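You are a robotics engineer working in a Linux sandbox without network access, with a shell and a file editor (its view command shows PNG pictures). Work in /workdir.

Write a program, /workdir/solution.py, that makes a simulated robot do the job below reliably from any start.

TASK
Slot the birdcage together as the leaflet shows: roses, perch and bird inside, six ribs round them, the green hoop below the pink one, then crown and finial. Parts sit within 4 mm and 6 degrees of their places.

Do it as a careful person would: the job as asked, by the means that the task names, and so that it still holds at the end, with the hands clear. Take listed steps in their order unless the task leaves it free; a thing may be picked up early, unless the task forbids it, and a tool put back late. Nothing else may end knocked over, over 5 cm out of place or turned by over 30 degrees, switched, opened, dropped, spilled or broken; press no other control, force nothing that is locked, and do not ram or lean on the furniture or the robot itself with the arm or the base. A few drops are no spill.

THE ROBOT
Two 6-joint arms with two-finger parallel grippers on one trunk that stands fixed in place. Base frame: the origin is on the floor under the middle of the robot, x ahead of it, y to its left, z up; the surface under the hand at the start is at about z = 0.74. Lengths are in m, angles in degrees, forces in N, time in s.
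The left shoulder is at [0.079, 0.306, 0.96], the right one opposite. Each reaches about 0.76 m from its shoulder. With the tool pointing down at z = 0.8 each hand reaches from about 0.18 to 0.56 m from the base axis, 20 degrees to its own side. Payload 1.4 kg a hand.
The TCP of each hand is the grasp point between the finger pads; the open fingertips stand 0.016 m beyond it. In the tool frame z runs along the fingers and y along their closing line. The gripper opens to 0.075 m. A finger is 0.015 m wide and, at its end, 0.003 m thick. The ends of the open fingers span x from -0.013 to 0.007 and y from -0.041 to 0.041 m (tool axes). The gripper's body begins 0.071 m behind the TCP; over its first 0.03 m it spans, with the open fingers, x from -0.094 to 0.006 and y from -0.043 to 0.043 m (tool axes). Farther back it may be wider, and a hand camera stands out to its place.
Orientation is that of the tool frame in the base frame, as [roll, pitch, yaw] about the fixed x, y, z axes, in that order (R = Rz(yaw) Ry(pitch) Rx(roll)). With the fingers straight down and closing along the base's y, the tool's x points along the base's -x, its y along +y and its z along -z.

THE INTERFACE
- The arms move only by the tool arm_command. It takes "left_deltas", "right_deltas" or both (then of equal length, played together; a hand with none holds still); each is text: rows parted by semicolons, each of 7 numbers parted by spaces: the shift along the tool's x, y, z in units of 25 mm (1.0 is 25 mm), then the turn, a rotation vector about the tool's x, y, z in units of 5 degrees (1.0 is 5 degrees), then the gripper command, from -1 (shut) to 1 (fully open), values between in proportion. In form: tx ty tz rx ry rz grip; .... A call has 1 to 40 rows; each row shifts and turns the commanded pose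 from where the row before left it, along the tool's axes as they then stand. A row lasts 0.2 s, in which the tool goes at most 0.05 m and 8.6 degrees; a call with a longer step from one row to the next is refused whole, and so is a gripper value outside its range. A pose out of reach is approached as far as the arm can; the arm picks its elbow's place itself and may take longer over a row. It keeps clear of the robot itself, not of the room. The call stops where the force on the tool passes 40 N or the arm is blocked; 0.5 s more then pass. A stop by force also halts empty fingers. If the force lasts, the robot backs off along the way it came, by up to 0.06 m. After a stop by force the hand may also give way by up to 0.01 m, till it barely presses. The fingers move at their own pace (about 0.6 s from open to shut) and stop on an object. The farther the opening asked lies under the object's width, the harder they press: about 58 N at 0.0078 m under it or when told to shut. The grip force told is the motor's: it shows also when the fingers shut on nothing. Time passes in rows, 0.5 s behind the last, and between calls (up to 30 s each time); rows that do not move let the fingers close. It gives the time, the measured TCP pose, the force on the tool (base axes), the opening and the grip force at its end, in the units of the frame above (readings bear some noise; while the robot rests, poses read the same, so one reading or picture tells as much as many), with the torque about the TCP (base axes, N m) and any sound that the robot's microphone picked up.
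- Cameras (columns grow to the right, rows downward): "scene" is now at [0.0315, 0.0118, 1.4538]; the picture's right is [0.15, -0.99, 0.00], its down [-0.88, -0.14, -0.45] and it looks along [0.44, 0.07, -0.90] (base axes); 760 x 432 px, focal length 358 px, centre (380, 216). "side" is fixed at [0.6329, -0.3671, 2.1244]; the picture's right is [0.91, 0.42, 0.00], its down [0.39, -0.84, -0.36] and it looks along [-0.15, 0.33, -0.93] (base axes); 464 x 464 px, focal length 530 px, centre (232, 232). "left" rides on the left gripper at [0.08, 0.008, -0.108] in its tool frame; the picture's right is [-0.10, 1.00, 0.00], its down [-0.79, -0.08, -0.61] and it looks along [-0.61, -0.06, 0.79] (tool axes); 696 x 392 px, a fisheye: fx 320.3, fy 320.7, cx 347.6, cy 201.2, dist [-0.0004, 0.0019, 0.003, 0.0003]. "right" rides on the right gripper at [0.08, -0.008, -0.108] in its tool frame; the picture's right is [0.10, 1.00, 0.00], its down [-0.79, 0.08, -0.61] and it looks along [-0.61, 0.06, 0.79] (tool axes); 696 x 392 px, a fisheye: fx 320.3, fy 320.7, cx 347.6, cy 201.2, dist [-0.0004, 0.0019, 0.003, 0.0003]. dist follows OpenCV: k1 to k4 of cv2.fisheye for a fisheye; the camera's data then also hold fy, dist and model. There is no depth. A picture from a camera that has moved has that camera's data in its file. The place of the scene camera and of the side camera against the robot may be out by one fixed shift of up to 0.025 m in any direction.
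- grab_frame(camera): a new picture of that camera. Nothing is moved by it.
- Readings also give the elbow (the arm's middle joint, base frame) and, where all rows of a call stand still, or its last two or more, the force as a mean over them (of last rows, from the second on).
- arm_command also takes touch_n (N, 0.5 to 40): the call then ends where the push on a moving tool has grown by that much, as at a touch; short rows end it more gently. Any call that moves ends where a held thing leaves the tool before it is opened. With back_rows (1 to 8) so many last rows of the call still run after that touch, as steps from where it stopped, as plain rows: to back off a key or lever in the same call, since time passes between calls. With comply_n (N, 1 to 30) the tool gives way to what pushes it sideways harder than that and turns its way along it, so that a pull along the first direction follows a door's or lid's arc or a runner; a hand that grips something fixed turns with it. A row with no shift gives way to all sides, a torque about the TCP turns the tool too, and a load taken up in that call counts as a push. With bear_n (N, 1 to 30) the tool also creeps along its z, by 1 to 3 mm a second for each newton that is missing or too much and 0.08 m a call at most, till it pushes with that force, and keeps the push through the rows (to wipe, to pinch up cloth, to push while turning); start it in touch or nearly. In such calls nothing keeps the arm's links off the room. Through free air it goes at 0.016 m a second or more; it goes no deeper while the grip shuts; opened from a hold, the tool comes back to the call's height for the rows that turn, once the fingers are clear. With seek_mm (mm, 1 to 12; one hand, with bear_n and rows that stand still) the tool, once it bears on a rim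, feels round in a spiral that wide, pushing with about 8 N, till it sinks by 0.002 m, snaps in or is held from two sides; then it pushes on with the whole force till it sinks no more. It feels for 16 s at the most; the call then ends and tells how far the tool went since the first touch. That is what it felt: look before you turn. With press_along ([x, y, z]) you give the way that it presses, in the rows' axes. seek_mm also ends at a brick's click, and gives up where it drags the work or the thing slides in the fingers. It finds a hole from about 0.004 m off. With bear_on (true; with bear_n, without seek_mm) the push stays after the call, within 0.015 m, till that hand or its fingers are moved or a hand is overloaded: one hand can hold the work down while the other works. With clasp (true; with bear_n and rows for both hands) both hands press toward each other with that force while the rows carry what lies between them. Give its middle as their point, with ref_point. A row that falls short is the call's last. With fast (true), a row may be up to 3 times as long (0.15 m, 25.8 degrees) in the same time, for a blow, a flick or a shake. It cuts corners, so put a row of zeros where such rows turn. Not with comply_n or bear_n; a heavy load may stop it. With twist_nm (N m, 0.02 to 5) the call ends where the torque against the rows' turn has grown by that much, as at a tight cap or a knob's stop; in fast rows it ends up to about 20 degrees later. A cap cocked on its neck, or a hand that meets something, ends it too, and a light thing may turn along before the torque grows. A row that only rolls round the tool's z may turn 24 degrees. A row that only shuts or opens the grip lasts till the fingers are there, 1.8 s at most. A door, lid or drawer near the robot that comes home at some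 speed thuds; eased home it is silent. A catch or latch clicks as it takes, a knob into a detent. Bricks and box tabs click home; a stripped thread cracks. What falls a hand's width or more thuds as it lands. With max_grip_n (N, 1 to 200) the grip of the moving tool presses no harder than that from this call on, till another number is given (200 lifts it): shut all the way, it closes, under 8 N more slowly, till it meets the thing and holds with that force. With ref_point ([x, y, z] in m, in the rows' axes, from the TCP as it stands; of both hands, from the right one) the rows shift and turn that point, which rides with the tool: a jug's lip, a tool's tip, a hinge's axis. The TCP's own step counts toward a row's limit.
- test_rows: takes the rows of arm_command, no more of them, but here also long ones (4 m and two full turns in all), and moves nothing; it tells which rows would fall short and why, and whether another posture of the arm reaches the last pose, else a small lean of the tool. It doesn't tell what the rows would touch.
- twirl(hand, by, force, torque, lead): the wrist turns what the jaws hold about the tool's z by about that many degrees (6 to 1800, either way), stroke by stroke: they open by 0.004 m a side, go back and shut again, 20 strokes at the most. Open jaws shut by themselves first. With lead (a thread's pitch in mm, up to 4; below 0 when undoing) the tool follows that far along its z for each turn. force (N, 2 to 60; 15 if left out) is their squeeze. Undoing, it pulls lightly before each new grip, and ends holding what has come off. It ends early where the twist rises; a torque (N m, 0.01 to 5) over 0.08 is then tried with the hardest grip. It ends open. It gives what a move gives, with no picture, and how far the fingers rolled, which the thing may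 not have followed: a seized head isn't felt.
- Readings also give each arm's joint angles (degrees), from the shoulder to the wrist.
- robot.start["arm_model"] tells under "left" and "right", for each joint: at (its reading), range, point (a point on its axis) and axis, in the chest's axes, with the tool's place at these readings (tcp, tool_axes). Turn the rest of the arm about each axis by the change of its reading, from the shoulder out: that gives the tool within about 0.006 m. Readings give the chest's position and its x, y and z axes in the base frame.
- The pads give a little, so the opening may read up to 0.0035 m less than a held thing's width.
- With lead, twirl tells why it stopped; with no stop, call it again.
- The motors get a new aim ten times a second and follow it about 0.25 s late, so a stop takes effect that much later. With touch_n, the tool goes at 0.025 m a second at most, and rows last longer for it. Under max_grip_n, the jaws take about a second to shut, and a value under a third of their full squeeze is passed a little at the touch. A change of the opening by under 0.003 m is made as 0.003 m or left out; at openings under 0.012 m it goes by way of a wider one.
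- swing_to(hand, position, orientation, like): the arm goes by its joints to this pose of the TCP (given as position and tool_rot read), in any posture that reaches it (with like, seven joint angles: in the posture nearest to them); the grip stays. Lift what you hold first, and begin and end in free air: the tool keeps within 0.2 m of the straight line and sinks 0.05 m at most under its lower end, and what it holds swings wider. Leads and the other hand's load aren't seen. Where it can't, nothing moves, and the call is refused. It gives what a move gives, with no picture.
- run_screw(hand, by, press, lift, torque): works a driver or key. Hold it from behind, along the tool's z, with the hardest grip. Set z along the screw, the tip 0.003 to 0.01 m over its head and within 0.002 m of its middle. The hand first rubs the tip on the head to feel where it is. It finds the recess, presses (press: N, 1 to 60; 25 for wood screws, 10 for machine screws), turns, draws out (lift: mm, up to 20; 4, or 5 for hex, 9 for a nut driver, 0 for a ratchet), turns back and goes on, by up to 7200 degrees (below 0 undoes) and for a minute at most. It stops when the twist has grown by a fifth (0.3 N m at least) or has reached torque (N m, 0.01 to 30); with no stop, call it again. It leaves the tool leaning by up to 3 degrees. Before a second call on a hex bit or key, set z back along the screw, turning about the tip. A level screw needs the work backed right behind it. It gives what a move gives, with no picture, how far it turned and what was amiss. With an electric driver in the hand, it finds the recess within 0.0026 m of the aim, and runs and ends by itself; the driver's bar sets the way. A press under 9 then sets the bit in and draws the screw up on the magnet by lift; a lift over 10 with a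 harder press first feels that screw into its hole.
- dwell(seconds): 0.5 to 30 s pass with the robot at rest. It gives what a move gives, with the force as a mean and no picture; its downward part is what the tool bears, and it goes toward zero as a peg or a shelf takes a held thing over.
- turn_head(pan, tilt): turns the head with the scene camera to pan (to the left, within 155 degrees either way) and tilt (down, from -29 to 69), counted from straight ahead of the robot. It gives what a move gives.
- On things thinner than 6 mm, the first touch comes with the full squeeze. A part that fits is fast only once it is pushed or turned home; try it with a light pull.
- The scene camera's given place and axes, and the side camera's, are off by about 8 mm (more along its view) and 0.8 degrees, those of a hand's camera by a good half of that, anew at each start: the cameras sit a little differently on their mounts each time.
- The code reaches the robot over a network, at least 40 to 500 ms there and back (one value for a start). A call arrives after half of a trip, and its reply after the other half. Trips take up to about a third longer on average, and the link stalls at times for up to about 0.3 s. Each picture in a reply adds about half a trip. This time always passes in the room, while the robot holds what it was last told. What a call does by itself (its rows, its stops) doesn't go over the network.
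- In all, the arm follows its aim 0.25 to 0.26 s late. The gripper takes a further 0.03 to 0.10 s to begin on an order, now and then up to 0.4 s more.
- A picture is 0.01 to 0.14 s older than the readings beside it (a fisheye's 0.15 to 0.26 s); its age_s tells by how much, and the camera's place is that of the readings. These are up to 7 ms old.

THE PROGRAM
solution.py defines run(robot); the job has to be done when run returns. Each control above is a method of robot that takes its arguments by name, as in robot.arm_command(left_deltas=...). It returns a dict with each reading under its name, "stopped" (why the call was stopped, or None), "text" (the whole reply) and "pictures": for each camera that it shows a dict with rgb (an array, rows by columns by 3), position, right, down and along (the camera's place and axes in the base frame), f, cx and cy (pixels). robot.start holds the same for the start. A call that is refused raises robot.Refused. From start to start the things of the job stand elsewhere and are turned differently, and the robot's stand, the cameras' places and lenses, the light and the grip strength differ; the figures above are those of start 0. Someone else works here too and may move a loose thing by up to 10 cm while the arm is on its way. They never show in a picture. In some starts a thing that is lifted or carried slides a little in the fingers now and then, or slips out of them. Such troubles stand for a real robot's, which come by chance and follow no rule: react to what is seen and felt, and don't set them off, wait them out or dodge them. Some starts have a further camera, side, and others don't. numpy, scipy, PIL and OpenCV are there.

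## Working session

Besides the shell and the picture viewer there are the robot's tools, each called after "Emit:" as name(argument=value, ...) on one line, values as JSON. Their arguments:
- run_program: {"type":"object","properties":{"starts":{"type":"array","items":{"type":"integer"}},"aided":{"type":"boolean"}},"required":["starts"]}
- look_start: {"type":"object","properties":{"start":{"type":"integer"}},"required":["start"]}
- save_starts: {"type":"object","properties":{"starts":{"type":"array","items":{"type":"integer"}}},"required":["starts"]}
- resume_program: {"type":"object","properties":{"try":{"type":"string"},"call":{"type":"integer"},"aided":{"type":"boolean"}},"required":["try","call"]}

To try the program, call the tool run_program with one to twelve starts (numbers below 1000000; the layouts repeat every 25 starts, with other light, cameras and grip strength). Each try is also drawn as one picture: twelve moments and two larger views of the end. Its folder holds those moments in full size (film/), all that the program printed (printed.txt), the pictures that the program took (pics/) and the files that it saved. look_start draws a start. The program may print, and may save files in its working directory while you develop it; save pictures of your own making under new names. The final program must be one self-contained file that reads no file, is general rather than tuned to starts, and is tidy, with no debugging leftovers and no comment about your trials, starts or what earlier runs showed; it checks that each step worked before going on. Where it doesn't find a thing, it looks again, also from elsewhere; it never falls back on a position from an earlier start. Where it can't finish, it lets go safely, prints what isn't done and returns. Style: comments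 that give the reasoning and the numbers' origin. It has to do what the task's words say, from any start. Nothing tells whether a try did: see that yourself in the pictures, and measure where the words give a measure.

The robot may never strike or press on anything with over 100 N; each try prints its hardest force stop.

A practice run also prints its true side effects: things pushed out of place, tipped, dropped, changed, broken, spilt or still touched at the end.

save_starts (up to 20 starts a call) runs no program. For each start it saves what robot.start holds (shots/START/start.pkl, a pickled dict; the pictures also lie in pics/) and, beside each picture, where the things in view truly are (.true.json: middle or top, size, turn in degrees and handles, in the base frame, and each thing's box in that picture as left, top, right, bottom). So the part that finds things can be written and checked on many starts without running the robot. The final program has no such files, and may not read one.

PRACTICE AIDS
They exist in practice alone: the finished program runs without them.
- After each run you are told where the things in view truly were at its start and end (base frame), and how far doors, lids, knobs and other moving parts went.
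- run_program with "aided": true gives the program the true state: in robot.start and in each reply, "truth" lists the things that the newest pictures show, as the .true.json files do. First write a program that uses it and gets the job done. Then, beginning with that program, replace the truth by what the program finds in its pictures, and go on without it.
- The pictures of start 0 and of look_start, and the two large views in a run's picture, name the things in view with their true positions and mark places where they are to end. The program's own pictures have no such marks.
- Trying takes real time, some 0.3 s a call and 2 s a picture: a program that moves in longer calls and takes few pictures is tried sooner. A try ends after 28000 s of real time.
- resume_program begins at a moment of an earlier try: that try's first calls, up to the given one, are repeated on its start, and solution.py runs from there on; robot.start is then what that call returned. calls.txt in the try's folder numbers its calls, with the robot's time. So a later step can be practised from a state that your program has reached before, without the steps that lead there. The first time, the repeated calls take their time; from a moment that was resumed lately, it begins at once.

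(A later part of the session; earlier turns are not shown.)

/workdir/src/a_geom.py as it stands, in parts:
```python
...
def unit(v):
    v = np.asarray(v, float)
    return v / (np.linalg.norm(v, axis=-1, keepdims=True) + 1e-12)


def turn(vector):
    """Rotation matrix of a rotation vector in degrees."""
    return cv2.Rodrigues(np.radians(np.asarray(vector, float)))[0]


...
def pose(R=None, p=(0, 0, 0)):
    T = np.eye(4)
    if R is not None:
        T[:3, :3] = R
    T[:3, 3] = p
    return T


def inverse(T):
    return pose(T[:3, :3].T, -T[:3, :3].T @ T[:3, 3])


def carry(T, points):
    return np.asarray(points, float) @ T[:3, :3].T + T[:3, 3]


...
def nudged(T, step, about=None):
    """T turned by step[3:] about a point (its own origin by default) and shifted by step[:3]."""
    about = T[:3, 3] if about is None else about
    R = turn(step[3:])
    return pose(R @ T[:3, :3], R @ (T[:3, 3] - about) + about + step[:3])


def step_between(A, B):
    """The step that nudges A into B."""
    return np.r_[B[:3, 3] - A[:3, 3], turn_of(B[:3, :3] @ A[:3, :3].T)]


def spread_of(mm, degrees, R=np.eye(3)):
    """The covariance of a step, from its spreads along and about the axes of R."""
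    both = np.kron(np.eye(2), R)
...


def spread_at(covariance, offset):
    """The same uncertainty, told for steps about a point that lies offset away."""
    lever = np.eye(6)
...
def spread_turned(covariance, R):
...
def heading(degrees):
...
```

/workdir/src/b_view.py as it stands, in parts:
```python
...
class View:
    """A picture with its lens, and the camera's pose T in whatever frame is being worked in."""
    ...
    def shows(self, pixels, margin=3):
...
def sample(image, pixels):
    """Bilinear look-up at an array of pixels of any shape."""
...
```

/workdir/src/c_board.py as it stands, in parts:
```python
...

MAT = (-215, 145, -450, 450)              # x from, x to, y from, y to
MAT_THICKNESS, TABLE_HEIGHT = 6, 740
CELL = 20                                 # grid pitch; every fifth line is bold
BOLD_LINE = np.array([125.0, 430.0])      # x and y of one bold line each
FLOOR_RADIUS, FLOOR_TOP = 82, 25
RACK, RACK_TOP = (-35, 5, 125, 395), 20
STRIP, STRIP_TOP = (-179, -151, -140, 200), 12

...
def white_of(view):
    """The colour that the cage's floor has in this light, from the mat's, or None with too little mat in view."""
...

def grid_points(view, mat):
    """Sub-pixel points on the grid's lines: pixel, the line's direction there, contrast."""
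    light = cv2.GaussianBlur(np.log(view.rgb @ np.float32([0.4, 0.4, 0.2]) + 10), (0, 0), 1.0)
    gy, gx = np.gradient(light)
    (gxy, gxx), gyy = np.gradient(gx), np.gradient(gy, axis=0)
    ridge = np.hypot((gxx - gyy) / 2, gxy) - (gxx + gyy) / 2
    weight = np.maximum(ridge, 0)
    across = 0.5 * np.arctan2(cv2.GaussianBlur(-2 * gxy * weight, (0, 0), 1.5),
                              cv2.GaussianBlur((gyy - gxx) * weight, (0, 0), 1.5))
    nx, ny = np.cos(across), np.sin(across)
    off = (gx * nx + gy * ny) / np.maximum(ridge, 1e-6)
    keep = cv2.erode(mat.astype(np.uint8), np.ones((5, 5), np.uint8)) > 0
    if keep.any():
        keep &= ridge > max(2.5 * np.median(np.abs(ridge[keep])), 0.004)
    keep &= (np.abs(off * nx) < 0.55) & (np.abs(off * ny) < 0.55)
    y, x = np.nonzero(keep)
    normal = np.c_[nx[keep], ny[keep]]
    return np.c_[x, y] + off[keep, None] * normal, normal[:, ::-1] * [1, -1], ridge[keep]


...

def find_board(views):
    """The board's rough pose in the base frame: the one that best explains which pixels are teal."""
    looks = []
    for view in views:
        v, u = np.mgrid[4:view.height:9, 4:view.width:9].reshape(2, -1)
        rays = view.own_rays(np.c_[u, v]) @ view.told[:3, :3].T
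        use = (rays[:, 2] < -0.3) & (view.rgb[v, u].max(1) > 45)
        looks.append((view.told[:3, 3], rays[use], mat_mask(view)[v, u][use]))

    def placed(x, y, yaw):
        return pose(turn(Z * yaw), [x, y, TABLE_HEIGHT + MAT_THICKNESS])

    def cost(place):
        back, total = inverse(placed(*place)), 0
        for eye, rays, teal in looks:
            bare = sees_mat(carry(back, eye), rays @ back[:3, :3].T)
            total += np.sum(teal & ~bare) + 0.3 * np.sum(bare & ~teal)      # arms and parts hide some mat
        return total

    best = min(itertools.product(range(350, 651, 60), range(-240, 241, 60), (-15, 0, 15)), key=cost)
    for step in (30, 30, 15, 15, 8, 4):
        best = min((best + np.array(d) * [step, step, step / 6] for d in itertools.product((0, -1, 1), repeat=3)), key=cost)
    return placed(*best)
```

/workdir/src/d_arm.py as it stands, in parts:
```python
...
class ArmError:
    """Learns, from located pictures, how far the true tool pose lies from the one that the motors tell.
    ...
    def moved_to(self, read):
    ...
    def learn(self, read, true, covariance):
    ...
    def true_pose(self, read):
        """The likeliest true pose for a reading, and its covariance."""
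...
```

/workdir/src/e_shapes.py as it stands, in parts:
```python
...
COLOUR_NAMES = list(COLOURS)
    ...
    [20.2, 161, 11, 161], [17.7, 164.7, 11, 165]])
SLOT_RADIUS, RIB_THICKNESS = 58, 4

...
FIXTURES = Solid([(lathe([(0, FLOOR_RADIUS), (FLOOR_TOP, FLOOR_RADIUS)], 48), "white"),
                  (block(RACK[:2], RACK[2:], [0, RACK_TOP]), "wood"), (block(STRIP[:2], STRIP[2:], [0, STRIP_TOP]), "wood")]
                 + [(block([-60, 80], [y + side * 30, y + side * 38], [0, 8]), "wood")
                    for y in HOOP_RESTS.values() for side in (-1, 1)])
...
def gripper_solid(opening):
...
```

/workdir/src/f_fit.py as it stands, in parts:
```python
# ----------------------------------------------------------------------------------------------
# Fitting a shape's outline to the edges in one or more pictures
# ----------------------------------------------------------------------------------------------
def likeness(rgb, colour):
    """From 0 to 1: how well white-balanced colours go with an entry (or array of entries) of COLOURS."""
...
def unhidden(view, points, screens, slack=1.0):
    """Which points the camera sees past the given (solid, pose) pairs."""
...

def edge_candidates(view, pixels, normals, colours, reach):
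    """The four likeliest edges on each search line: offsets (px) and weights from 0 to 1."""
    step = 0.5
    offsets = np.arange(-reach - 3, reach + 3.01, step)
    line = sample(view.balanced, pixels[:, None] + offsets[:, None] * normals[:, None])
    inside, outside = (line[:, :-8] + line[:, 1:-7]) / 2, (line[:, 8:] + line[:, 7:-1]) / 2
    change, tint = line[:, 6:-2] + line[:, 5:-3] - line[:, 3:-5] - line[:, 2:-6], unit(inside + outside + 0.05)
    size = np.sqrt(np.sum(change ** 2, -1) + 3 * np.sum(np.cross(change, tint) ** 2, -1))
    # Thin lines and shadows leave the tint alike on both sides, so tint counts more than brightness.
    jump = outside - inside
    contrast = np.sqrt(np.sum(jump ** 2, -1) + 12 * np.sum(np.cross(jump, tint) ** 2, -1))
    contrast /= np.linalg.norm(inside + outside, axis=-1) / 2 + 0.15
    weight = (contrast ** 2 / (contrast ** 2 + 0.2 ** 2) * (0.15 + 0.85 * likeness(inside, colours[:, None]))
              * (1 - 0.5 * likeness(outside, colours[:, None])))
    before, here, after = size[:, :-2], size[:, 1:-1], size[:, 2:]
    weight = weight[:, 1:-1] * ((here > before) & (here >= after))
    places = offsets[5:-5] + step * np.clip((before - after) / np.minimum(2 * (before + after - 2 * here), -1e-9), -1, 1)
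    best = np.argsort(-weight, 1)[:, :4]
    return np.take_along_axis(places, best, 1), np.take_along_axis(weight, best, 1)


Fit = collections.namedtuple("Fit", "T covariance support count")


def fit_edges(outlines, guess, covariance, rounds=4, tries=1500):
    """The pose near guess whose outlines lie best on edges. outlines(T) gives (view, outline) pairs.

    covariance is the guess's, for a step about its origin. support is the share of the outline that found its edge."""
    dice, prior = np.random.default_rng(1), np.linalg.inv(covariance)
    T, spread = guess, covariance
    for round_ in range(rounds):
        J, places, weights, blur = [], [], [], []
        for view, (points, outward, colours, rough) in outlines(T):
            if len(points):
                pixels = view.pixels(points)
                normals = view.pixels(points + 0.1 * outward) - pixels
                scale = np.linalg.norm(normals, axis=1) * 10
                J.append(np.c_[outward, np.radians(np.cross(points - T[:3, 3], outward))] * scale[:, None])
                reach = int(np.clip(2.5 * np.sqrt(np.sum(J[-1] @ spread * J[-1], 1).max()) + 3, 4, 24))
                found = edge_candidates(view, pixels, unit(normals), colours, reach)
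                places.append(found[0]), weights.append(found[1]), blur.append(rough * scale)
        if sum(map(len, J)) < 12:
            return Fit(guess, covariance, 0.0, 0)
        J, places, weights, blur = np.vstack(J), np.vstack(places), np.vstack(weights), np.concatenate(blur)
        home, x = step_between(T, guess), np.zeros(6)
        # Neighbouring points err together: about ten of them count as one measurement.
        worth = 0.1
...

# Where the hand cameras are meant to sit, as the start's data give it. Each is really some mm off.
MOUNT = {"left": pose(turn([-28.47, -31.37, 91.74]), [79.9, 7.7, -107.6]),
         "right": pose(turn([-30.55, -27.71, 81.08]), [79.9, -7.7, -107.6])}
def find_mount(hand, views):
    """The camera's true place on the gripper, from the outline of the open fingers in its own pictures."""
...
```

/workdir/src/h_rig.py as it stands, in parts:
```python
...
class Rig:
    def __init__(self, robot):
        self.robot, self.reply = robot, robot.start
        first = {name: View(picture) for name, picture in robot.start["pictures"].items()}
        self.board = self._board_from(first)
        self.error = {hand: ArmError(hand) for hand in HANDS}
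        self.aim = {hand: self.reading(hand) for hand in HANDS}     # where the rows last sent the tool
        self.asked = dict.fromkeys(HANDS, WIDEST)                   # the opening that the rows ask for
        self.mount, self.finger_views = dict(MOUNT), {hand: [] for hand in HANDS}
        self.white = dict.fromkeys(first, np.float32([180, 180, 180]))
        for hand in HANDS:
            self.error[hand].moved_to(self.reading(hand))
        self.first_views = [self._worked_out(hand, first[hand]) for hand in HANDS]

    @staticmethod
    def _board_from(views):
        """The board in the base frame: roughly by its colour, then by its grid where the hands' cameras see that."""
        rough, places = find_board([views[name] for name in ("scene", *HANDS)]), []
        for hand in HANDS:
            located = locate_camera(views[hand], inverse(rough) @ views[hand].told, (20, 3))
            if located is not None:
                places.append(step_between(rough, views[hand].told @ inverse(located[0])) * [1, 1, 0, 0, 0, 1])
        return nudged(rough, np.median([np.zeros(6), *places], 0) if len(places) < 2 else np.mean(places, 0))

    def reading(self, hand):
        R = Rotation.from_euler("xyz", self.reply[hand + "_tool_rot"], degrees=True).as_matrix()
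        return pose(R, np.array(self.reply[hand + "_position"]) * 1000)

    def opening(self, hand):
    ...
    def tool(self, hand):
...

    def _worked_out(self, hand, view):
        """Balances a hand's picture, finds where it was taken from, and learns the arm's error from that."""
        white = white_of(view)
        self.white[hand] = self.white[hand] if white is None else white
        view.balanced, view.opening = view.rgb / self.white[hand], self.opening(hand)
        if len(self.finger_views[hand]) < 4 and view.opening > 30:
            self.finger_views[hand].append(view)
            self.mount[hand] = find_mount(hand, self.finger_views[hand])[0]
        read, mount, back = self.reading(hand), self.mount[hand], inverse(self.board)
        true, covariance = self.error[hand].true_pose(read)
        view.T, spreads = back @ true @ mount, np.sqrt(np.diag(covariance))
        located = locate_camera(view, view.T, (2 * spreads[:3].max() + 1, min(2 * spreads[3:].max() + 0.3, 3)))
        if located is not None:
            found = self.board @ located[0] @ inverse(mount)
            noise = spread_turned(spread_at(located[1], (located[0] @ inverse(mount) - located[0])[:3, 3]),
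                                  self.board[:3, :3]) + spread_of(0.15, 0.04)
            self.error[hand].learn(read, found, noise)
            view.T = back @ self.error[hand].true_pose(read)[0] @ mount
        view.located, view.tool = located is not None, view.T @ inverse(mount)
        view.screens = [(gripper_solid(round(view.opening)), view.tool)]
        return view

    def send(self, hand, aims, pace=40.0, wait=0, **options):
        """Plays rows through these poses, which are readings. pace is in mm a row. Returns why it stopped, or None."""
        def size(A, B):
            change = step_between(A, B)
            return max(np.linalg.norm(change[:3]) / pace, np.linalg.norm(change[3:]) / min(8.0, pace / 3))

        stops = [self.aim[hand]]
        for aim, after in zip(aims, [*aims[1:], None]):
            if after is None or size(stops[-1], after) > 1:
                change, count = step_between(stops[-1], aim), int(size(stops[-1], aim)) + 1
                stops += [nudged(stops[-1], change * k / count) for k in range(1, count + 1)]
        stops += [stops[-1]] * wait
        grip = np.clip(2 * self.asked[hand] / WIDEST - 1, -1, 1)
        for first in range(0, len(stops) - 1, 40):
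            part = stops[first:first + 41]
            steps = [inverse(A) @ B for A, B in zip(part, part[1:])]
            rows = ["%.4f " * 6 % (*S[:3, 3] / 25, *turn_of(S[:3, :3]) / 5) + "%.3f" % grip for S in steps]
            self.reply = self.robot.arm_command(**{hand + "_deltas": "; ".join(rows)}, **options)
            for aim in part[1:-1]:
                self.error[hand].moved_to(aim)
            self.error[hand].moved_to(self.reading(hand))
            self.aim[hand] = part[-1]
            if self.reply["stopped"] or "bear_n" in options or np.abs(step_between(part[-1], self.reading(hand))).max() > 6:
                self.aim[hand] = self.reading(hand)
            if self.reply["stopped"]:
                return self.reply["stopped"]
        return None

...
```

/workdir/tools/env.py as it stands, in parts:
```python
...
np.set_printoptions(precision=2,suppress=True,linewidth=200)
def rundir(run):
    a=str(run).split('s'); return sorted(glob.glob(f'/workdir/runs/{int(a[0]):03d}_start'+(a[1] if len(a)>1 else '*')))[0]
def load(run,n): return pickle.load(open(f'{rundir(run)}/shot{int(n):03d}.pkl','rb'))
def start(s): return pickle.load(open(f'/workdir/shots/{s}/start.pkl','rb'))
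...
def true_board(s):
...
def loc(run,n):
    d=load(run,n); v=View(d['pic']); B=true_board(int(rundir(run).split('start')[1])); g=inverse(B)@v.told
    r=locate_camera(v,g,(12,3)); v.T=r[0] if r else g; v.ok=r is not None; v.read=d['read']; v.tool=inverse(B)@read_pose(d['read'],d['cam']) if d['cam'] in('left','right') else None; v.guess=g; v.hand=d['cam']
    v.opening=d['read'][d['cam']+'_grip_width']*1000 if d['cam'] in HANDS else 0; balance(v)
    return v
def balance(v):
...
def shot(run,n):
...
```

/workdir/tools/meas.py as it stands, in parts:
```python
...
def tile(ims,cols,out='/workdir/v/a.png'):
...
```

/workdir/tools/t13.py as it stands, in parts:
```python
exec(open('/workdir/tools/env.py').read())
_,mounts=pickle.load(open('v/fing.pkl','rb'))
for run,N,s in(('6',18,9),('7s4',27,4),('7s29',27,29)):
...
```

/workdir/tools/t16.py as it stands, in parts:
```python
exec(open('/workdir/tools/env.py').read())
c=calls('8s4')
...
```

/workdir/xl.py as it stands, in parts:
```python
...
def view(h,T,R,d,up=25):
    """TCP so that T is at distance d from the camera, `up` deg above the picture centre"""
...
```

View /workdir/v/a.png

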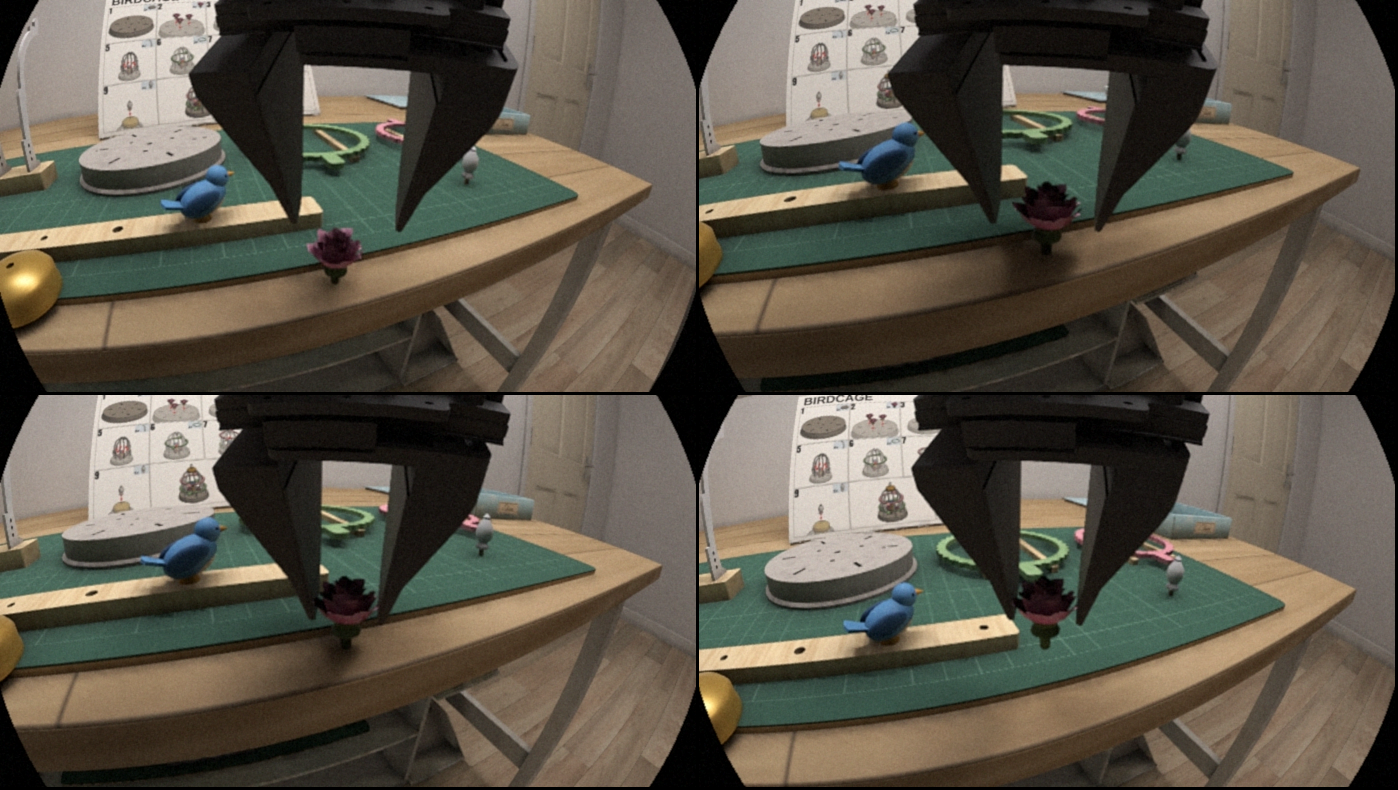

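```bash
cd /workdir && cp src/c_board.py tools/old_board.py && python - <<'EOF'
p='/workdir/src/c_board.py'; s=open(p).read()
a=s.index('def grid_points'); b=s.index('def find_board')
s=s[:a]+s[b:]
open(p,'w').write(s)
p='/workdir/src/e_shapes.py'; s=open(p).read()
s=s.replace('''    "gold":''','''    "hole": (0.00, 0.00, 0.15, 0.15, -3.0, -0.6),
    "mat": (-0.36, -0.11, 0.10, 0.08, -1.9, -0.3),
    "gold":''')
open(p,'w').write(s)
p='/workdir/src/f_fit.py'; s=open(p).read()
s=s.replace('''def edge_candidates(view, pixels, normals, colours, reach):
    """The four likeliest edges on each search line: offsets (px) and weights from 0 to 1."""
    step = 0.5
    offsets = np.arange(-reach - 3, reach + 3.01, step)
    line = sample(view.balanced, pixels[:, None] + offsets[:, None] * normals[:, None])
    inside,''','''GRID_LINE = -1      # in place of a colour: a thin light line on the mat rather than an edge


def edge_strength(line, colours):
    """Along rows of colours half a pixel apart: a signal that peaks at edges, and each place's worth as one."""
    inside,''')
s=s.replace('''              * (1 - 0.5 * likeness(outside, colours[:, None])))
''','''              * (1 - 0.5 * likeness(outside, colours[:, None])))
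    return size, weight


def line_strength(line):
    light = np.log(line.sum(-1) + 0.1)
    ridge = (light[:, 3:-5] + light[:, 4:-4] + light[:, 5:-3]) / 3 - (light[:, :-8] + light[:, 8:]) / 2
    sides = np.minimum(*(likeness(side, COLOUR_NAMES.index("mat")) for side in (line[:, :-8], line[:, 8:])))
    return ridge, sides * np.maximum(ridge, 0) ** 2 / (ridge ** 2 + 0.035 ** 2)


def edge_candidates(view, pixels, normals, colours, reach):
    """The four likeliest edges on each search line: offsets (px) and weights from 0 to 1."""
    step = 0.5
    offsets = np.arange(-reach - 3, reach + 3.01, step)
    spots, along = pixels[:, None] + offsets[:, None] * normals[:, None], normals[:, None, ::-1] * [1, -1]
    if colours[0] == GRID_LINE:
        size, weight = line_strength(sum(sample(view.balanced, spots + k * along) for k in (-2.4, -0.8, 0.8, 2.4)) / 4)
    else:
        size, weight = edge_strength(sum(sample(view.balanced, spots + k * along) for k in (-0.5, 0.5)) / 2, colours)
''')
s=s.replace("+ 3, 4, 24))","+ 3, 4, 40))")
s=s.replace('''# Where the hand cameras''','''def board_marks():
    """Points 1 mm apart on the board's sharp edges and grid lines: place, tangent, outward direction, colour."""
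    marks = []

    def line(a, b, colour):
        a, b = np.array(a, float), np.array(b, float)
        count = int(np.linalg.norm(b - a))
        marks.append(np.c_[a + (np.arange(count)[:, None] + 0.5) / count * (b - a),
                           np.tile(np.r_[unit(b - a), np.cross(unit(b - a), Z), colour], (count, 1))])

    def box(sides, z, colour, T=np.eye(4)):
        corners = carry(T, [(sides[i], sides[j], z) for i, j in ((0, 2), (1, 2), (1, 3), (0, 3), (0, 2))])
        for a, b in zip(corners, corners[1:]):
            line(a, b, COLOUR_NAMES.index(colour))

    def circle(centre, radius, colour):
        out = heading(np.arange(0, 360, 57.3 / radius))
        marks.append(np.c_[centre + radius * out, np.cross(Z, out), out, np.full(len(out), COLOUR_NAMES.index(colour))])

    box(MAT, 0, "mat"), box(RACK, RACK_TOP, "wood"), box(STRIP, STRIP_TOP, "wood")
    circle(Z * FLOOR_TOP, FLOOR_RADIUS, "white"), circle(Z * FLOOR_TOP, 3.7, "hole")
    for angle in (60, -60, 180):
        circle(heading(angle) * ROSE_RADIUS + Z * FLOOR_TOP, 2.8, "hole")
    for angle in range(30, 360, 60):
        box((SLOT_RADIUS - 8.3, SLOT_RADIUS + 8.3, -2.3, 2.3), FLOOR_TOP, "hole", pose(turn(Z * angle)))
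    for x in np.arange(GRID[0], GRID[1] + 1, CELL):
        line((x, GRID[2], 0), (x, GRID[3], 0), GRID_LINE)
    for y in np.arange(GRID[2], GRID[3] + 1, CELL):
        line((GRID[0], y, 0), (GRID[1], y, 0), GRID_LINE)
    marks = np.vstack(marks)
    return marks[:, :3], marks[:, 3:6], marks[:, 6:9], marks[:, 9].astype(int)


MARKS = board_marks()


def locate_camera(view, covariance, screens=()):
    """Fits the board into a picture taken from about view.T. Returns a Fit of the camera's pose."""
    points, tangents, outward, colours = MARKS
    eye, pixels = view.T[:3, 3], view.pixels(points)
    across = unit(np.cross(tangents, points - eye))
    squeeze = np.sum(across * outward, 1)
    across *= np.sign(squeeze)[:, None]
    scale = view.f[0] / np.linalg.norm(points - eye, axis=1)
    # Thinned out evenly in the picture; the floor's holes count most, as they are what the parts go into.
    pitch = np.select([colours == GRID_LINE, colours == COLOUR_NAMES.index("hole")], [9.0, 1.5], 5.0)
    way = np.cumsum(np.minimum(np.linalg.norm(view.pixels(points + tangents) - pixels, axis=1) / pitch, 1))
    keep = (np.diff(np.floor(way), prepend=0) > 0) & view.shows(pixels, 6)
    keep &= np.abs(squeeze) * scale * np.select([colours == GRID_LINE, pitch < 2], [CELL / 7, 4.6 / 2.5], 10) > 1
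    keep[keep] = unhidden(view, points[keep] + 0.3 * Z, [(FIXTURES, np.eye(4)), *view.screens, *screens], 3)

    def outlines(*groups):
        return lambda T: [(view, (carry(T, points[g]), across[g] @ T[:3, :3].T, colours[g], rough + np.zeros(g.sum())))
                          for g, rough in groups]

    holes = pitch < 2
    edges, lines = [(keep & ~holes & (colours != GRID_LINE), 0.6), (keep & holes, 0.1)], [(keep & (colours == GRID_LINE), 0)]
    # The edges say which cell of the grid it is; the grid then gives the fine fit.
    covariance, T = spread_at(covariance, -eye), np.eye(4)
    if np.trace(covariance[:3, :3]) > 3 * 3.0 ** 2:
        coarse = fit_edges(outlines(*edges), T, covariance, 4)
        T, covariance = coarse.T, np.linalg.inv(np.linalg.inv(12 * coarse.covariance) + np.linalg.inv(covariance))
    fit = fit_edges(outlines(*edges, *lines), T, covariance, 3, 600)
    return Fit(inverse(fit.T) @ view.T, spread_at(fit.covariance, eye), fit.support, fit.count)


# Where the hand cameras''')
open(p,'w').write(s)
p='/workdir/src/c_board.py'; s=open(p).read()
s=s.replace('''CELL = 20                                 # grid pitch; every fifth line is bold
BOLD_LINE = np.array([125.0, 430.0])      # x and y of one bold line each
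FLOOR_RADIUS, FLOOR_TOP = 82, 25
''','''GRID, CELL = (-195, 125, -430, 430), 20   # the outermost grid lines, and their pitch
FLOOR_RADIUS, FLOOR_TOP = 82, 25
ROSE_RADIUS, SLOT_RADIUS = 29, 58         # from the floor's middle to the roses' holes and the ribs' slots
''')
open(p,'w').write(s)
p='/workdir/src/e_shapes.py'; s=open(p).read()
s=s.replace("SLOT_RADIUS, RIB_THICKNESS = 58, 4","RIB_THICKNESS = 4"); open(p,'w').write(s)
p='/workdir/tools/env.py'; s=open(p).read()
s=s.replace("def rundir(run):","_o=dict(globals()); exec(open('/workdir/tools/old_board.py').read(),_o); old_locate=_o['locate_camera']\ndef rundir(run):").replace("r=locate_camera(v,g,(12,3))","r=old_locate(v,g,(12,3))")
open(p,'w').write(s)
EOF
cat > tools/t17.py <<'EOF'
exec(open('/workdir/tools/env.py').read())
_,mounts=pickle.load(open('v/fing.pkl','rb'))
# offsets of the board's edges, in views that the grid alone locates
V=[]
for s in range(0,25,2):
    d=start(s); B=true_board(s)
    for h in HANDS:
        v=balance(View(d['pictures'][h])); r=old_locate(v,inverse(B)@v.told,(12,3))
        if r and np.sqrt(np.trace(r[1][:3,:3]))<1: v.T=r[0]; v.screens=[(gripper_solid(75),v.T@inverse(nudged(MOUNT[h],mounts[s,h])))]; V.append(v)
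for run,ns in(('6',range(2,10)),('7s4',(1,2,4,5,6,7,8,9,10,11,12,20,21,24)),('7s29',(1,2,5,7,8,9,11,12,20,24))):
    for n in ns:
        v=loc(run,n); s={'6':9,'7s4':4,'7s29':29}[run]
        if v.ok: v.screens=[(gripper_solid(round(v.opening)),v.T@inverse(nudged(MOUNT[v.hand],mounts[s,v.hand])))]; V.append(v)
P,Tn,O,C=MARKS; brk=np.r_[0,np.cumsum((np.linalg.norm(np.diff(P,axis=0),axis=1)>1.5)|(np.sum(Tn[1:]*Tn[:-1],1)<.7))]
rows={}
for v in V:
    eye=v.T[:3,3]; ac=unit(np.cross(Tn,P-eye)); sq=np.sum(ac*O,1); ac*=np.sign(sq)[:,None]; k=(C>=0)&(np.abs(sq)>.3); k[k]=unhidden(v,P[k]+.3*Z,[(FIXTURES,np.eye(4))]+v.screens,3)
    if k.sum()<5: continue
    px=v.pixels(P[k]); n=v.pixels(P[k]+.1*ac[k])-px; sc=np.linalg.norm(n,axis=1)*10; pl,w=edge_candidates(v,px,unit(n),C[k],4)
    g=(w[:,0]>.4)&(sc>1.0)
    for b,a,z,y,s_ in zip(brk[k][g],np.abs(sq[k][g]),ac[k][g,2],(pl[:,0]/sc)[g],sc[g]): rows.setdefault(b,[]).append((a,z,y,s_))
for b in sorted(rows):
    r=np.array(rows[b]); x=np.zeros(2)
    for it in range(20):
        w=r[:,3]**2/(1+((r[:,2]-r[:,:2]@x)/(2 if it<8 else .5))**2); x=np.linalg.solve((r[:,:2].T*w)@r[:,:2]+np.diag([.01,20]),(r[:,:2].T*w)@r[:,2])
    print(b,COLOUR_NAMES[C[brk==b][0]],P[brk==b].mean(0).round(1),len(r),'out,up',x,'mad %.2f'%np.median(np.abs(r[:,2]-r[:,:2]@x)))
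EOF
python tools/t17.py
```

```text
0 mat [ -35. -450.    0.] 884 out,up [-0.46  0.05] mad 0.06
1 mat [145.   0.   0.] 3249 out,up [ 1.07 -0.61] mad 0.12
2 mat [-35. 450.   0.] 15 out,up [-0.19  0.04] mad 0.21
3 mat [-215.    0.    0.] 2555 out,up [-0.25 -0.04] mad 0.10
4 wood [-15. 125.  20.] 525 out,up [0.02 0.02] mad 0.09
5 wood [  5. 260.  20.] 1348 out,up [0.55 0.01] mad 0.08
6 wood [-15. 395.  20.] 69 out,up [0.56 0.  ] mad 0.09
7 wood [-35. 260.  20.] 1859 out,up [-0.02  0.03] mad 0.08
8 wood [-165. -140.   12.] 205 out,up [-0.25 -0.03] mad 0.07
9 wood [-151.   30.   12.] 3665 out,up [-0.58  0.02] mad 0.07
10 wood [-165.  200.   12.] 414 out,up [0.34 0.08] mad 0.12
11 wood [-179.   30.   12.] 3167 out,up [-0.93  0.05] mad 0.09
12 white [ 0.1 -0.  25. ] 5733 out,up [0.03 0.21] mad 0.13
13 hole [ 0.1 -0.  25. ] 260 out,up [-0.16  0.23] mad 0.14
14 hole [14.6 25.1 25. ] 196 out,up [-0.22  0.22] mad 0.13
15 hole [ 14.6 -25.1  25. ] 191 out,up [-0.2   0.26] mad 0.13
16 hole [-28.9  -0.   25. ] 178 out,up [-0.11  0.22] mad 0.13
17 hole [51.4 27.  25. ] 212 out,up [-0.34 -0.04] mad 0.11
18 hole [57.4 33.1 25. ] 50 out,up [0.11 0.  ] mad 0.13
19 hole [49.1 31.  25. ] 223 out,up [-0.36 -0.08] mad 0.16
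20 hole [43.  24.8 25. ] 47 out,up [-0.53  0.04] mad 0.11
21 hole [ 2.3 58.  25. ] 186 out,up [-0.18  0.11] mad 0.07
22 hole [ 0.  66.3 25. ] 40 out,up [ 0.01 -0.04] mad 0.12
23 hole [-2.3 58.  25. ] 174 out,up [-0.7   0.01] mad 0.08
24 hole [ 0.  49.7 25. ] 41 out,up [-0.46  0.02] mad 0.14
25 hole [-49.1  31.   25. ] 127 out,up [ 0.04 -0.07] mad 0.06
26 hole [-57.4  33.1  25. ] 33 out,up [-0.31 -0.03] mad 0.10
27 hole [-51.4  27.   25. ] 126 out,up [-0.58  0.04] mad 0.10
28 hole [-43.   24.8  25. ] 32 out,up [0.03 0.03] mad 0.08
29 hole [-51.4 -27.   25. ] 191 out,up [-0.22 -0.04] mad 0.07
30 hole [-57.4 -33.2  25. ] 37 out,up [-0.49  0.08] mad 0.08
31 hole [-49.1 -31.   25. ] 180 out,up [-0.35 -0.03] mad 0.07
32 hole [-43.  -24.9  25. ] 44 out,up [0.17 0.05] mad 0.07
33 hole [ -2.3 -58.   25. ] 181 out,up [-0.64 -0.04] mad 0.06
34 hole [ -0.  -66.3  25. ] 37 out,up [-0.4   0.01] mad 0.10
35 hole [  2.3 -58.   25. ] 176 out,up [-0.16  0.18] mad 0.09
36 hole [ -0.  -49.7  25. ] 39 out,up [-0.06 -0.01] mad 0.12
37 hole [ 49.1 -31.   25. ] 173 out,up [-0.59  0.04] mad 0.10
38 hole [ 57.4 -33.2  25. ] 40 out,up [-0.06  0.03] mad 0.15
39 hole [ 51.4 -27.   25. ] 171 out,up [-0.09  0.02] mad 0.06
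40 hole [ 43.  -24.9  25. ] 40 out,up [-0.33  0.05] mad 0.10
```

```bash
cd /workdir && python - <<'EOF'
p='/workdir/src/c_board.py'; s=open(p).read()
s=s.replace("MAT = (-215, 145, -450, 450)              #","MAT = (-214.8, 145.4, -449.6, 449.6)      #").replace("(-35, 5, 125, 395), 20","(-35, 5.5, 125, 395.5), 20").replace("(-179, -151, -140, 200), 12","(-178.2, -151.6, -139.8, 200.3), 12").replace("82, 25\n","82, 25.2\n")
open(p,'w').write(s)
p='/workdir/src/f_fit.py'; s=open(p).read()
s=s.replace("3.7, \"hole\"","3.55, \"hole\"").replace("2.8, \"hole\"","2.6, \"hole\"").replace("SLOT_RADIUS - 8.3, SLOT_RADIUS + 8.3, -2.3, 2.3","SLOT_RADIUS - 8.1, SLOT_RADIUS + 8.1, -2, 2")
open(p,'w').write(s)
EOF
cat > tools/t18.py <<'EOF'
exec(open('/workdir/tools/env.py').read())
_,mounts=pickle.load(open('v/fing.pkl','rb')); rng=np.random.default_rng(0)
def trial(v,M,tag,ref,sig):
    out=[]
    for k in range(2):
        v.T=nudged(ref,rng.normal(0,1,6)*np.repeat(sig,3)*.6); v.screens=[(gripper_solid(round(v.opening)),v.T@inverse(M))] if M is not None else []
        t=time.time(); f=locate_camera(v,spread_of(*sig)); out.append(f)
    d=step_between(out[0].T,out[1].T); e=step_between(ref,out[0].T)
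    return tag,np.linalg.norm(d[:3]),np.linalg.norm(e[:3]),np.sqrt(np.trace(f.covariance[:3,:3])),out[0].support,f.support,f.count,time.time()-t
R=[]
for s in range(25):
    d=start(s); B=true_board(s)
    for h in HANDS+('scene',):
        v=balance(View(d['pictures'][h])); v.opening=75; g=inverse(B)@v.told; r=old_locate(v,g,(12,3))
        R.append(trial(v,nudged(MOUNT[h],mounts[s,h]) if h in HANDS else None,(s,h,r is not None),r[0] if r else g,(15,1.5)))
def show(R):
    A=np.array([r[1:] for r in R]); print('median',np.median(A,0))
    for r in R:
        if r[1]>1.5 or (r[0][2] and r[2]>2): print(r[0],np.array(r[1:]))
show([r for r in R if r[0][1]!='scene']); show([r for r in R if r[0][1]=='scene']); R=[]
for run,N,s in(('6',18,9),('7s4',27,4),('7s29',27,29)):
    for n in range(2,N+1):
        if load(run,n)['cam']=='scene': continue
        v=loc(run,n); R.append(trial(v,nudged(MOUNT[v.hand],mounts[s,v.hand]),(run,n,v.ok),v.T,(3,.5) if v.ok else (8,1.5)))
for run in('8s4','8s29','8s54'):
    for n in range(1,7):
        v=shot(run,n); R.append(trial(v,inverse(v.tool)@v.T,(run,n,v.located),v.T,(4,.7)))
show(R)
EOF
python tools/t18.py
```

```text
median [   0.11    0.57    0.69    0.76    0.75 1583.5     0.64]
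(3, 'left', True) [  0.17   4.62   1.92   0.77   0.75 591.     0.44]
(7, 'left', True) [  0.14   3.33   1.83   0.73   0.76 666.     0.49]
(10, 'left', False) [ 39.69  14.52   2.75   0.59   0.49 609.     0.63]
(13, 'left', True) [  0.13   2.6    1.88   0.71   0.65 679.     0.56]
(15, 'left', True) [  0.17   2.03   1.64   0.8    0.81 683.     0.53]
(16, 'left', True) [  0.08   2.21   1.61   0.69   0.71 847.     0.45]
(17, 'left', True) [  0.16   3.22   1.74   0.73   0.72 717.     0.7 ]
(19, 'left', True) [  0.26   5.12   1.67   0.64   0.64 658.     0.65]
(21, 'left', True) [  0.55   4.26   1.71   0.65   0.65 809.     0.55]
(24, 'left', True) [  0.33   2.03   1.83   0.71   0.71 673.     0.44]
median [  0.47  17.46   4.24   0.78   0.77 402.     0.47]
(0, 'scene', True) [   0.47    3.72    2.39    0.73    0.73 1217.      0.73]
(1, 'scene', True) [   0.34   22.73    2.68    0.8     0.79 1027.      0.58]
(7, 'scene', True) [   0.23   17.46    2.34    0.77    0.77 1186.      0.46]
(9, 'scene', True) [  0.7   19.28   4.24   0.82   0.81 392.     0.44]
(12, 'scene', True) [   0.71   14.13    3.02    0.74    0.74 1027.      0.61]
(13, 'scene', True) [  0.38  24.37   3.71   0.8    0.8  517.     1.1 ]
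(16, 'scene', True) [   0.89   17.78    2.7     0.74    0.75 1015.      0.54]
(17, 'scene', True) [  0.81   4.65   2.87   0.76   0.77 961.     0.52]
(18, 'scene', False) [  3.31  22.11   6.07   0.78   0.76 293.     0.69]
(20, 'scene', True) [  0.65  10.88   4.09   0.76   0.77 624.     0.37]
(22, 'scene', True) [  0.42  22.81   3.25   0.83   0.84 692.     0.39]
(23, 'scene', False) [  4.29  20.28   5.44   0.75   0.75 342.     0.3 ]
median [  0.09   0.44   0.6    0.77   0.77 900.     0.38]
('6', 14, True) [  4.14   3.79   3.38   0.92   0.92 123.     0.16]
('6', 15, True) [  1.73   3.87   3.53   0.95   0.94 107.     0.15]
('7s4', 14, True) [  0.15   2.27   0.99   0.75   0.73 450.     0.43]
('7s4', 15, True) [  0.57   2.98   1.95   0.67   0.64 342.     0.35]
('7s4', 19, True) [  0.19   5.66   1.1    0.73   0.74 414.     0.39]
('7s29', 14, True) [  0.21   2.62   1.21   0.7    0.7  417.     0.36]
('7s29', 16, True) [  0.68   6.68   1.91   0.65   0.65 351.     0.37]
('7s29', 19, True) [  0.12   3.47   1.13   0.74   0.73 416.     0.33]
('8s4', 3, True) [  0.23   4.1    0.64   0.72   0.72 825.     0.36]
('8s4', 5, True) [  0.1    3.94   0.63   0.71   0.72 817.     0.33]
('8s29', 3, True) [  0.09   3.61   0.65   0.7    0.71 801.     0.34]
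('8s29', 4, True) [  0.05  12.88   0.85   0.76   0.72 556.     0.31]
('8s29', 5, True) [  0.27   6.41   0.87   0.75   0.77 500.     0.28]
('8s54', 5, True) [  0.1    4.87   0.67   0.66   0.68 806.     0.36]
```

```bash
cd /workdir && python - <<'EOF'
p='/workdir/src/h_rig.py'; s=open(p).read()
a=s.index('    @staticmethod\n    def _board_from'); b=s.index('    def reading(self')
s=s[:a]+s[b:]
a=s.index('    def __init__(self, robot):'); b=s.index('    def reading(self')
s=s[:a]+'''    def __init__(self, robot):
        self.robot, self.reply = robot, robot.start
        first = {name: View(robot.start["pictures"][name]) for name in ("scene", *HANDS)}
        self.white = dict.fromkeys(first, np.float32([180, 180, 180]))
        self.mount, self.finger_views = dict(MOUNT), {hand: [] for hand in HANDS}
        self.board, places = find_board(first.values()), [np.zeros(6)]
        for name, view in first.items():
            self._balance(name, view)
            view.T = inverse(self.board) @ view.told
            fit = locate_camera(view, spread_of(20, 2.5))
            if fit.support > 0.62:
                places.append(step_between(self.board, view.told @ inverse(fit.T)) * [1, 1, 0, 0, 0, 1])
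        self.board = nudged(self.board, np.median(places[1:] or places, 0))
        self.error = {hand: ArmError(hand) for hand in HANDS}
        self.aim = {hand: self.reading(hand) for hand in HANDS}     # where the rows last sent the tool
        self.asked = dict.fromkeys(HANDS, WIDEST)                   # the opening that the rows ask for
        for hand in HANDS:
            self.error[hand].moved_to(self.reading(hand))
        self.first_views = [self._worked_out(hand, first[hand]) for hand in HANDS]

'''+s[b:]
a=s.index('    def _worked_out'); b=s.index('    def send(')
s=s[:a]+'''    def _balance(self, camera, view):
        white = white_of(view)
        self.white[camera] = self.white[camera] if white is None else white
        view.balanced = view.rgb / self.white[camera]

    def _worked_out(self, hand, view):
        """Finds where a hand's picture was taken from, and learns the arm's error from that."""
        self._balance(hand, view)
        view.opening = self.opening(hand)
        if len(self.finger_views[hand]) < 4 and view.opening > 30:
            self.finger_views[hand].append(view)
            self.mount[hand] = find_mount(hand, self.finger_views[hand])[0]
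        read, mount, back = self.reading(hand), self.mount[hand], inverse(self.board)

        def expect():
            true, covariance = self.error[hand].true_pose(read)
            view.tool, view.T = back @ true, back @ true @ mount
            view.screens = [(gripper_solid(round(view.opening)), view.tool)]
            return spread_at(spread_turned(covariance, back[:3, :3]), (view.T - view.tool)[:3, 3])

        covariance = expect()
        # The second, wider try is for a board that has been nudged.
        for leeway in (spread_of(2, 0.3), spread_of(12, 1.5)):
            fit = locate_camera(view, 2 * covariance + leeway)
            view.located = fit.support > 0.58 and fit.count > 80
            if view.located:
                found = fit.T @ inverse(mount)
                noise = spread_at(0.3 * fit.covariance, (found - fit.T)[:3, 3]) + spread_of(0.1, 0.03)
                self.error[hand].learn(read, self.board @ found, spread_turned(noise, self.board[:3, :3]))
                break
        view.covariance = expect()
        return view

'''+s[b:]
open(p,'w').write(s)
EOF
cat > tools/t19.py <<'EOF'
exec(open('/workdir/tools/env.py').read())
class R: pass
for run,N,s in(('7s4',27,4),('8s4',6,4)):
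    r=R(); r.start=start(s); rig=Rig(r); print(rig.board[:3,3])
    for n in range(1,N+1):
        d=load(run,n); h=d['cam']
        if h=='scene': continue
        rig.reply=d['read']; rig.error[h].moved_to(rig.reading(h)); b=rig.tool(h); C=rig.error[h].true_pose(rig.reading(h))[1]; v=rig._worked_out(h,View(d['pic']))
        print(run,n,h,v.located,step_between(b,v.tool),np.sqrt(np.diag(C))[:3],np.sqrt(np.diag(v.covariance))[:3])
for s in range(25):
    r=R(); r.start=start(s); t=time.time(); rig=Rig(r); B=true_board(s)
    print(s,step_between(B,rig.board)[[0,1,5]],[ (v.located, (B@v.T-v.told)[:3,3].round(0)) for v in rig.first_views],round(time.time()-t,1))
EOF
python tools/t19.py
```

```text
[539.75 -34.65 746.  ]
7s4 1 right True [-0.99  1.01  0.21  0.53 -0.21  0.54] [6.48 4.1  4.62] [0.13 0.17 0.16]
7s4 2 right True [ 0.33  0.5   0.49  0.03  0.01 -0.04] [2.17 1.49 2.18] [0.12 0.15 0.14]
7s4 3 right True [ 0.58 -1.25  0.21 -0.1  -0.14 -0.23] [1.92 1.96 1.48] [0.19 0.23 0.23]
7s4 4 right True [-0.71  0.28 -0.91 -0.2   0.2  -0.02] [1.26 1.28 1.22] [0.15 0.19 0.18]
7s4 5 right True [ 0.48 -0.06  0.27 -0.15 -0.06 -0.1 ] [1.67 1.51 2.08] [0.15 0.15 0.14]
7s4 6 right True [ 0.53 -1.69 -0.19 -0.05 -0.02 -0.12] [1.9  1.48 1.42] [0.2  0.19 0.2 ]
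7s4 7 right True [ 0.18  0.22 -0.21  0.02 -0.11  0.06] [1.23 1.19 1.18] [0.22 0.24 0.24]
7s4 8 right True [ 0.36 -1.45 -0.34 -0.03  0.06 -0.2 ] [1.72 1.44 2.12] [0.21 0.17 0.19]
7s4 9 right True [-0.69  0.5  -0.63 -0.03  0.06  0.11] [0.59 0.52 0.71] [0.28 0.27 0.26]
7s4 10 right True [ 1.61 -1.84  0.29  0.01 -0.1  -0.23] [1.68 1.68 2.47] [0.32 0.23 0.28]
7s4 11 right True [-1.03  0.17 -0.93 -0.09  0.13  0.11] [1.35 1.29 1.72] [0.27 0.19 0.2 ]
7s4 12 left True [ 0.06  3.32 -0.18  0.16  0.05  0.23] [3.24 2.93 3.66] [0.14 0.15 0.15]
7s4 13 left True [-0.17 -0.32 -0.31  0.29 -0.06 -0.15] [1.79 1.83 1.21] [0.17 0.2  0.2 ]
7s4 14 right True [ 0.87 -0.66  0.1  -0.03 -0.15 -0.18] [1.23 0.98 1.17] [0.31 0.25 0.29]
7s4 15 right True [ 0.15 -0.28  0.43  0.05 -0.07 -0.07] [1.26 1.   1.36] [0.42 0.41 0.47]
7s4 16 right True [-0.08 -0.13  0.02  0.01  0.02  0.03] [0.33 0.41 0.39] [0.33 0.32 0.37]
7s4 17 left True [ 0.83  0.93  0.01  0.02 -0.23  0.06] [2.1  2.22 1.4 ] [0.2  0.22 0.23]
7s4 19 right True [-0.06  0.18 -0.08  0.05 -0.01  0.04] [0.93 0.71 0.85] [0.29 0.24 0.29]
7s4 20 right True [-0.02 -1.48  0.21  0.13 -0.03 -0.14] [1.35 1.37 1.46] [0.14 0.14 0.14]
7s4 21 right True [-0.07 -0.24 -0.35 -0.04  0.06 -0.04] [0.18 0.18 0.18] [0.11 0.11 0.11]
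7s4 22 right True [-0.04  0.06 -0.03  0.    0.   -0.  ] [0.12 0.11 0.12] [0.09 0.09 0.09]
7s4 23 right True [ 0.08  0.08  0.18 -0.01 -0.04 -0.01] [0.1 0.1 0.1] [0.08 0.08 0.08]
7s4 24 left True [-3.21 -0.58 -3.    0.45  0.34 -0.17] [3.14 2.5  3.74] [0.16 0.15 0.16]
7s4 25 left True [ 0.34  0.39 -0.12  0.01  0.01  0.07] [0.14 0.13 0.13] [0.12 0.11 0.11]
7s4 26 left True [ 0.   -0.06  0.18 -0.03 -0.03  0.02] [0.15 0.14 0.16] [0.11 0.1  0.1 ]
7s4 27 left True [-0.02 -0.01 -0.    0.    0.01  0.01] [0.12 0.12 0.13] [0.1  0.09 0.1 ]
[539.75 -34.65 746.  ]
8s4 1 left True [-2.59 -0.15 -0.09 -0.41 -0.24  0.19] [3.91 3.65 2.59] [0.35 0.36 0.43]
8s4 2 right True [ 1.24  0.49  0.56  0.63 -0.54 -0.12] [6.07 5.17 4.02] [0.32 0.34 0.39]
8s4 3 right True [-1.68 -0.72 -0.96  0.04  0.21  0.26] [2.94 3.12 2.22] [0.17 0.26 0.22]
8s4 4 right True [-0.09 -0.03  0.08 -0.01  0.01  0.02] [0.18 0.18 0.16] [0.13 0.18 0.16]
8s4 5 right True [-0.   -0.11  0.   -0.    0.02  0.02] [0.13 0.13 0.11] [0.1  0.15 0.13]
8s4 6 right True [-0.47 -0.   -0.49 -0.    0.05  0.03] [0.7  0.66 0.59] [0.15 0.19 0.19]
0 [ 3.23  3.39 -2.16] [(True, array([-10.,  -2.,   1.])), (True, array([-8., -7., -3.]))] 4.1
1 [-4.76  1.03  0.45] [(True, array([5., 1., 5.])), (True, array([-2.,  6., -2.]))] 3.7
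2 [-2.99 -0.99 -1.67] [(True, array([ 4.,  2., 10.])), (True, array([-5., -4.,  3.]))] 4.0
3 [3.17 7.41 0.52] [(True, array([-4., 10., -4.])), (True, array([ 3., -0.,  3.]))] 3.8
4 [ 4.75 -4.65  0.12] [(True, array([-7., -2.,  0.])), (True, array([-5., -3., -1.]))] 3.6
5 [5.34 5.46 3.78] [(True, array([13., -2., -6.])), (True, array([-1.,  7., -5.]))] 3.8
6 [ 0.46  4.51 -2.12] [(True, array([  9., -11.,   9.])), (True, array([ 8., -9.,  7.]))] 3.4
7 [ 3.11 -1.1  -0.22] [(True, array([0., 7., 0.])), (True, array([ 2.,  2., -3.]))] 3.7
8 [ 0.18  1.36 -0.29] [(True, array([-10.,  -0.,  -1.])), (True, array([ 4.,  3., -3.]))] 3.6
9 [-5.04  3.27 -0.39] [(True, array([-6., 12.,  0.])), (True, array([11., -1., -2.]))] 3.3
10 [-3.82 -5.54 -0.57] [(True, array([-14.,  -0.,  -6.])), (True, array([-3.,  1., -5.]))] 3.4
11 [-0.25  7.09  0.77] [(True, array([ 1.,  6., -2.])), (True, array([ 0., -8., -4.]))] 3.7
12 [1.21 0.68 0.53] [(True, array([ 4., -1.,  6.])), (True, array([4., 8., 9.]))] 4.0
13 [ 6.35 -7.26 -0.11] [(True, array([ 6., -6.,  1.])), (True, array([-9., -3.,  3.]))] 4.0
14 [-9.51  0.14  3.1 ] [(True, array([ 5.,  8., -0.])), (True, array([-4., 13., -4.]))] 3.7
15 [5.72 9.4  0.24] [(True, array([-8.,  6.,  2.])), (True, array([ 9.,  1., -2.]))] 3.4
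16 [-18.71  -3.19  -0.18] [(True, array([-5.,  1., -6.])), (True, array([-5., -0.,  1.]))] 3.9
17 [-15.62   0.46  -0.08] [(True, array([  6.,  -2., -15.])), (True, array([ 2.,  9., -4.]))] 3.7
18 [-17.19   2.39  -0.76] [(True, array([-1., -2., -1.])), (True, array([ 1., -6.,  4.]))] 4.9
19 [3.08 6.89 0.46] [(True, array([ 6., -4., -0.])), (True, array([-3.,  7., -5.]))] 4.9
20 [-3.68  0.72 -0.34] [(True, array([11.,  3., -2.])), (True, array([ 3., -6., 10.]))] 5.4
21 [-5.23 20.2   1.08] [(True, array([ -7.,   6., -16.])), (True, array([ 8., -2.,  2.]))] 5.1
22 [ 3.25 -0.29  0.43] [(True, array([ 1.,  3., -4.])), (True, array([-6.,  3.,  4.]))] 3.9
23 [ 5.29 10.32  2.35] [(True, array([-1.,  3.,  4.])), (True, array([11.,  1.,  1.]))] 5.6
24 [-2.42  4.6   1.33] [(True, array([-4.,  6., -3.])), (True, array([1., 2., 4.]))] 5.8
```

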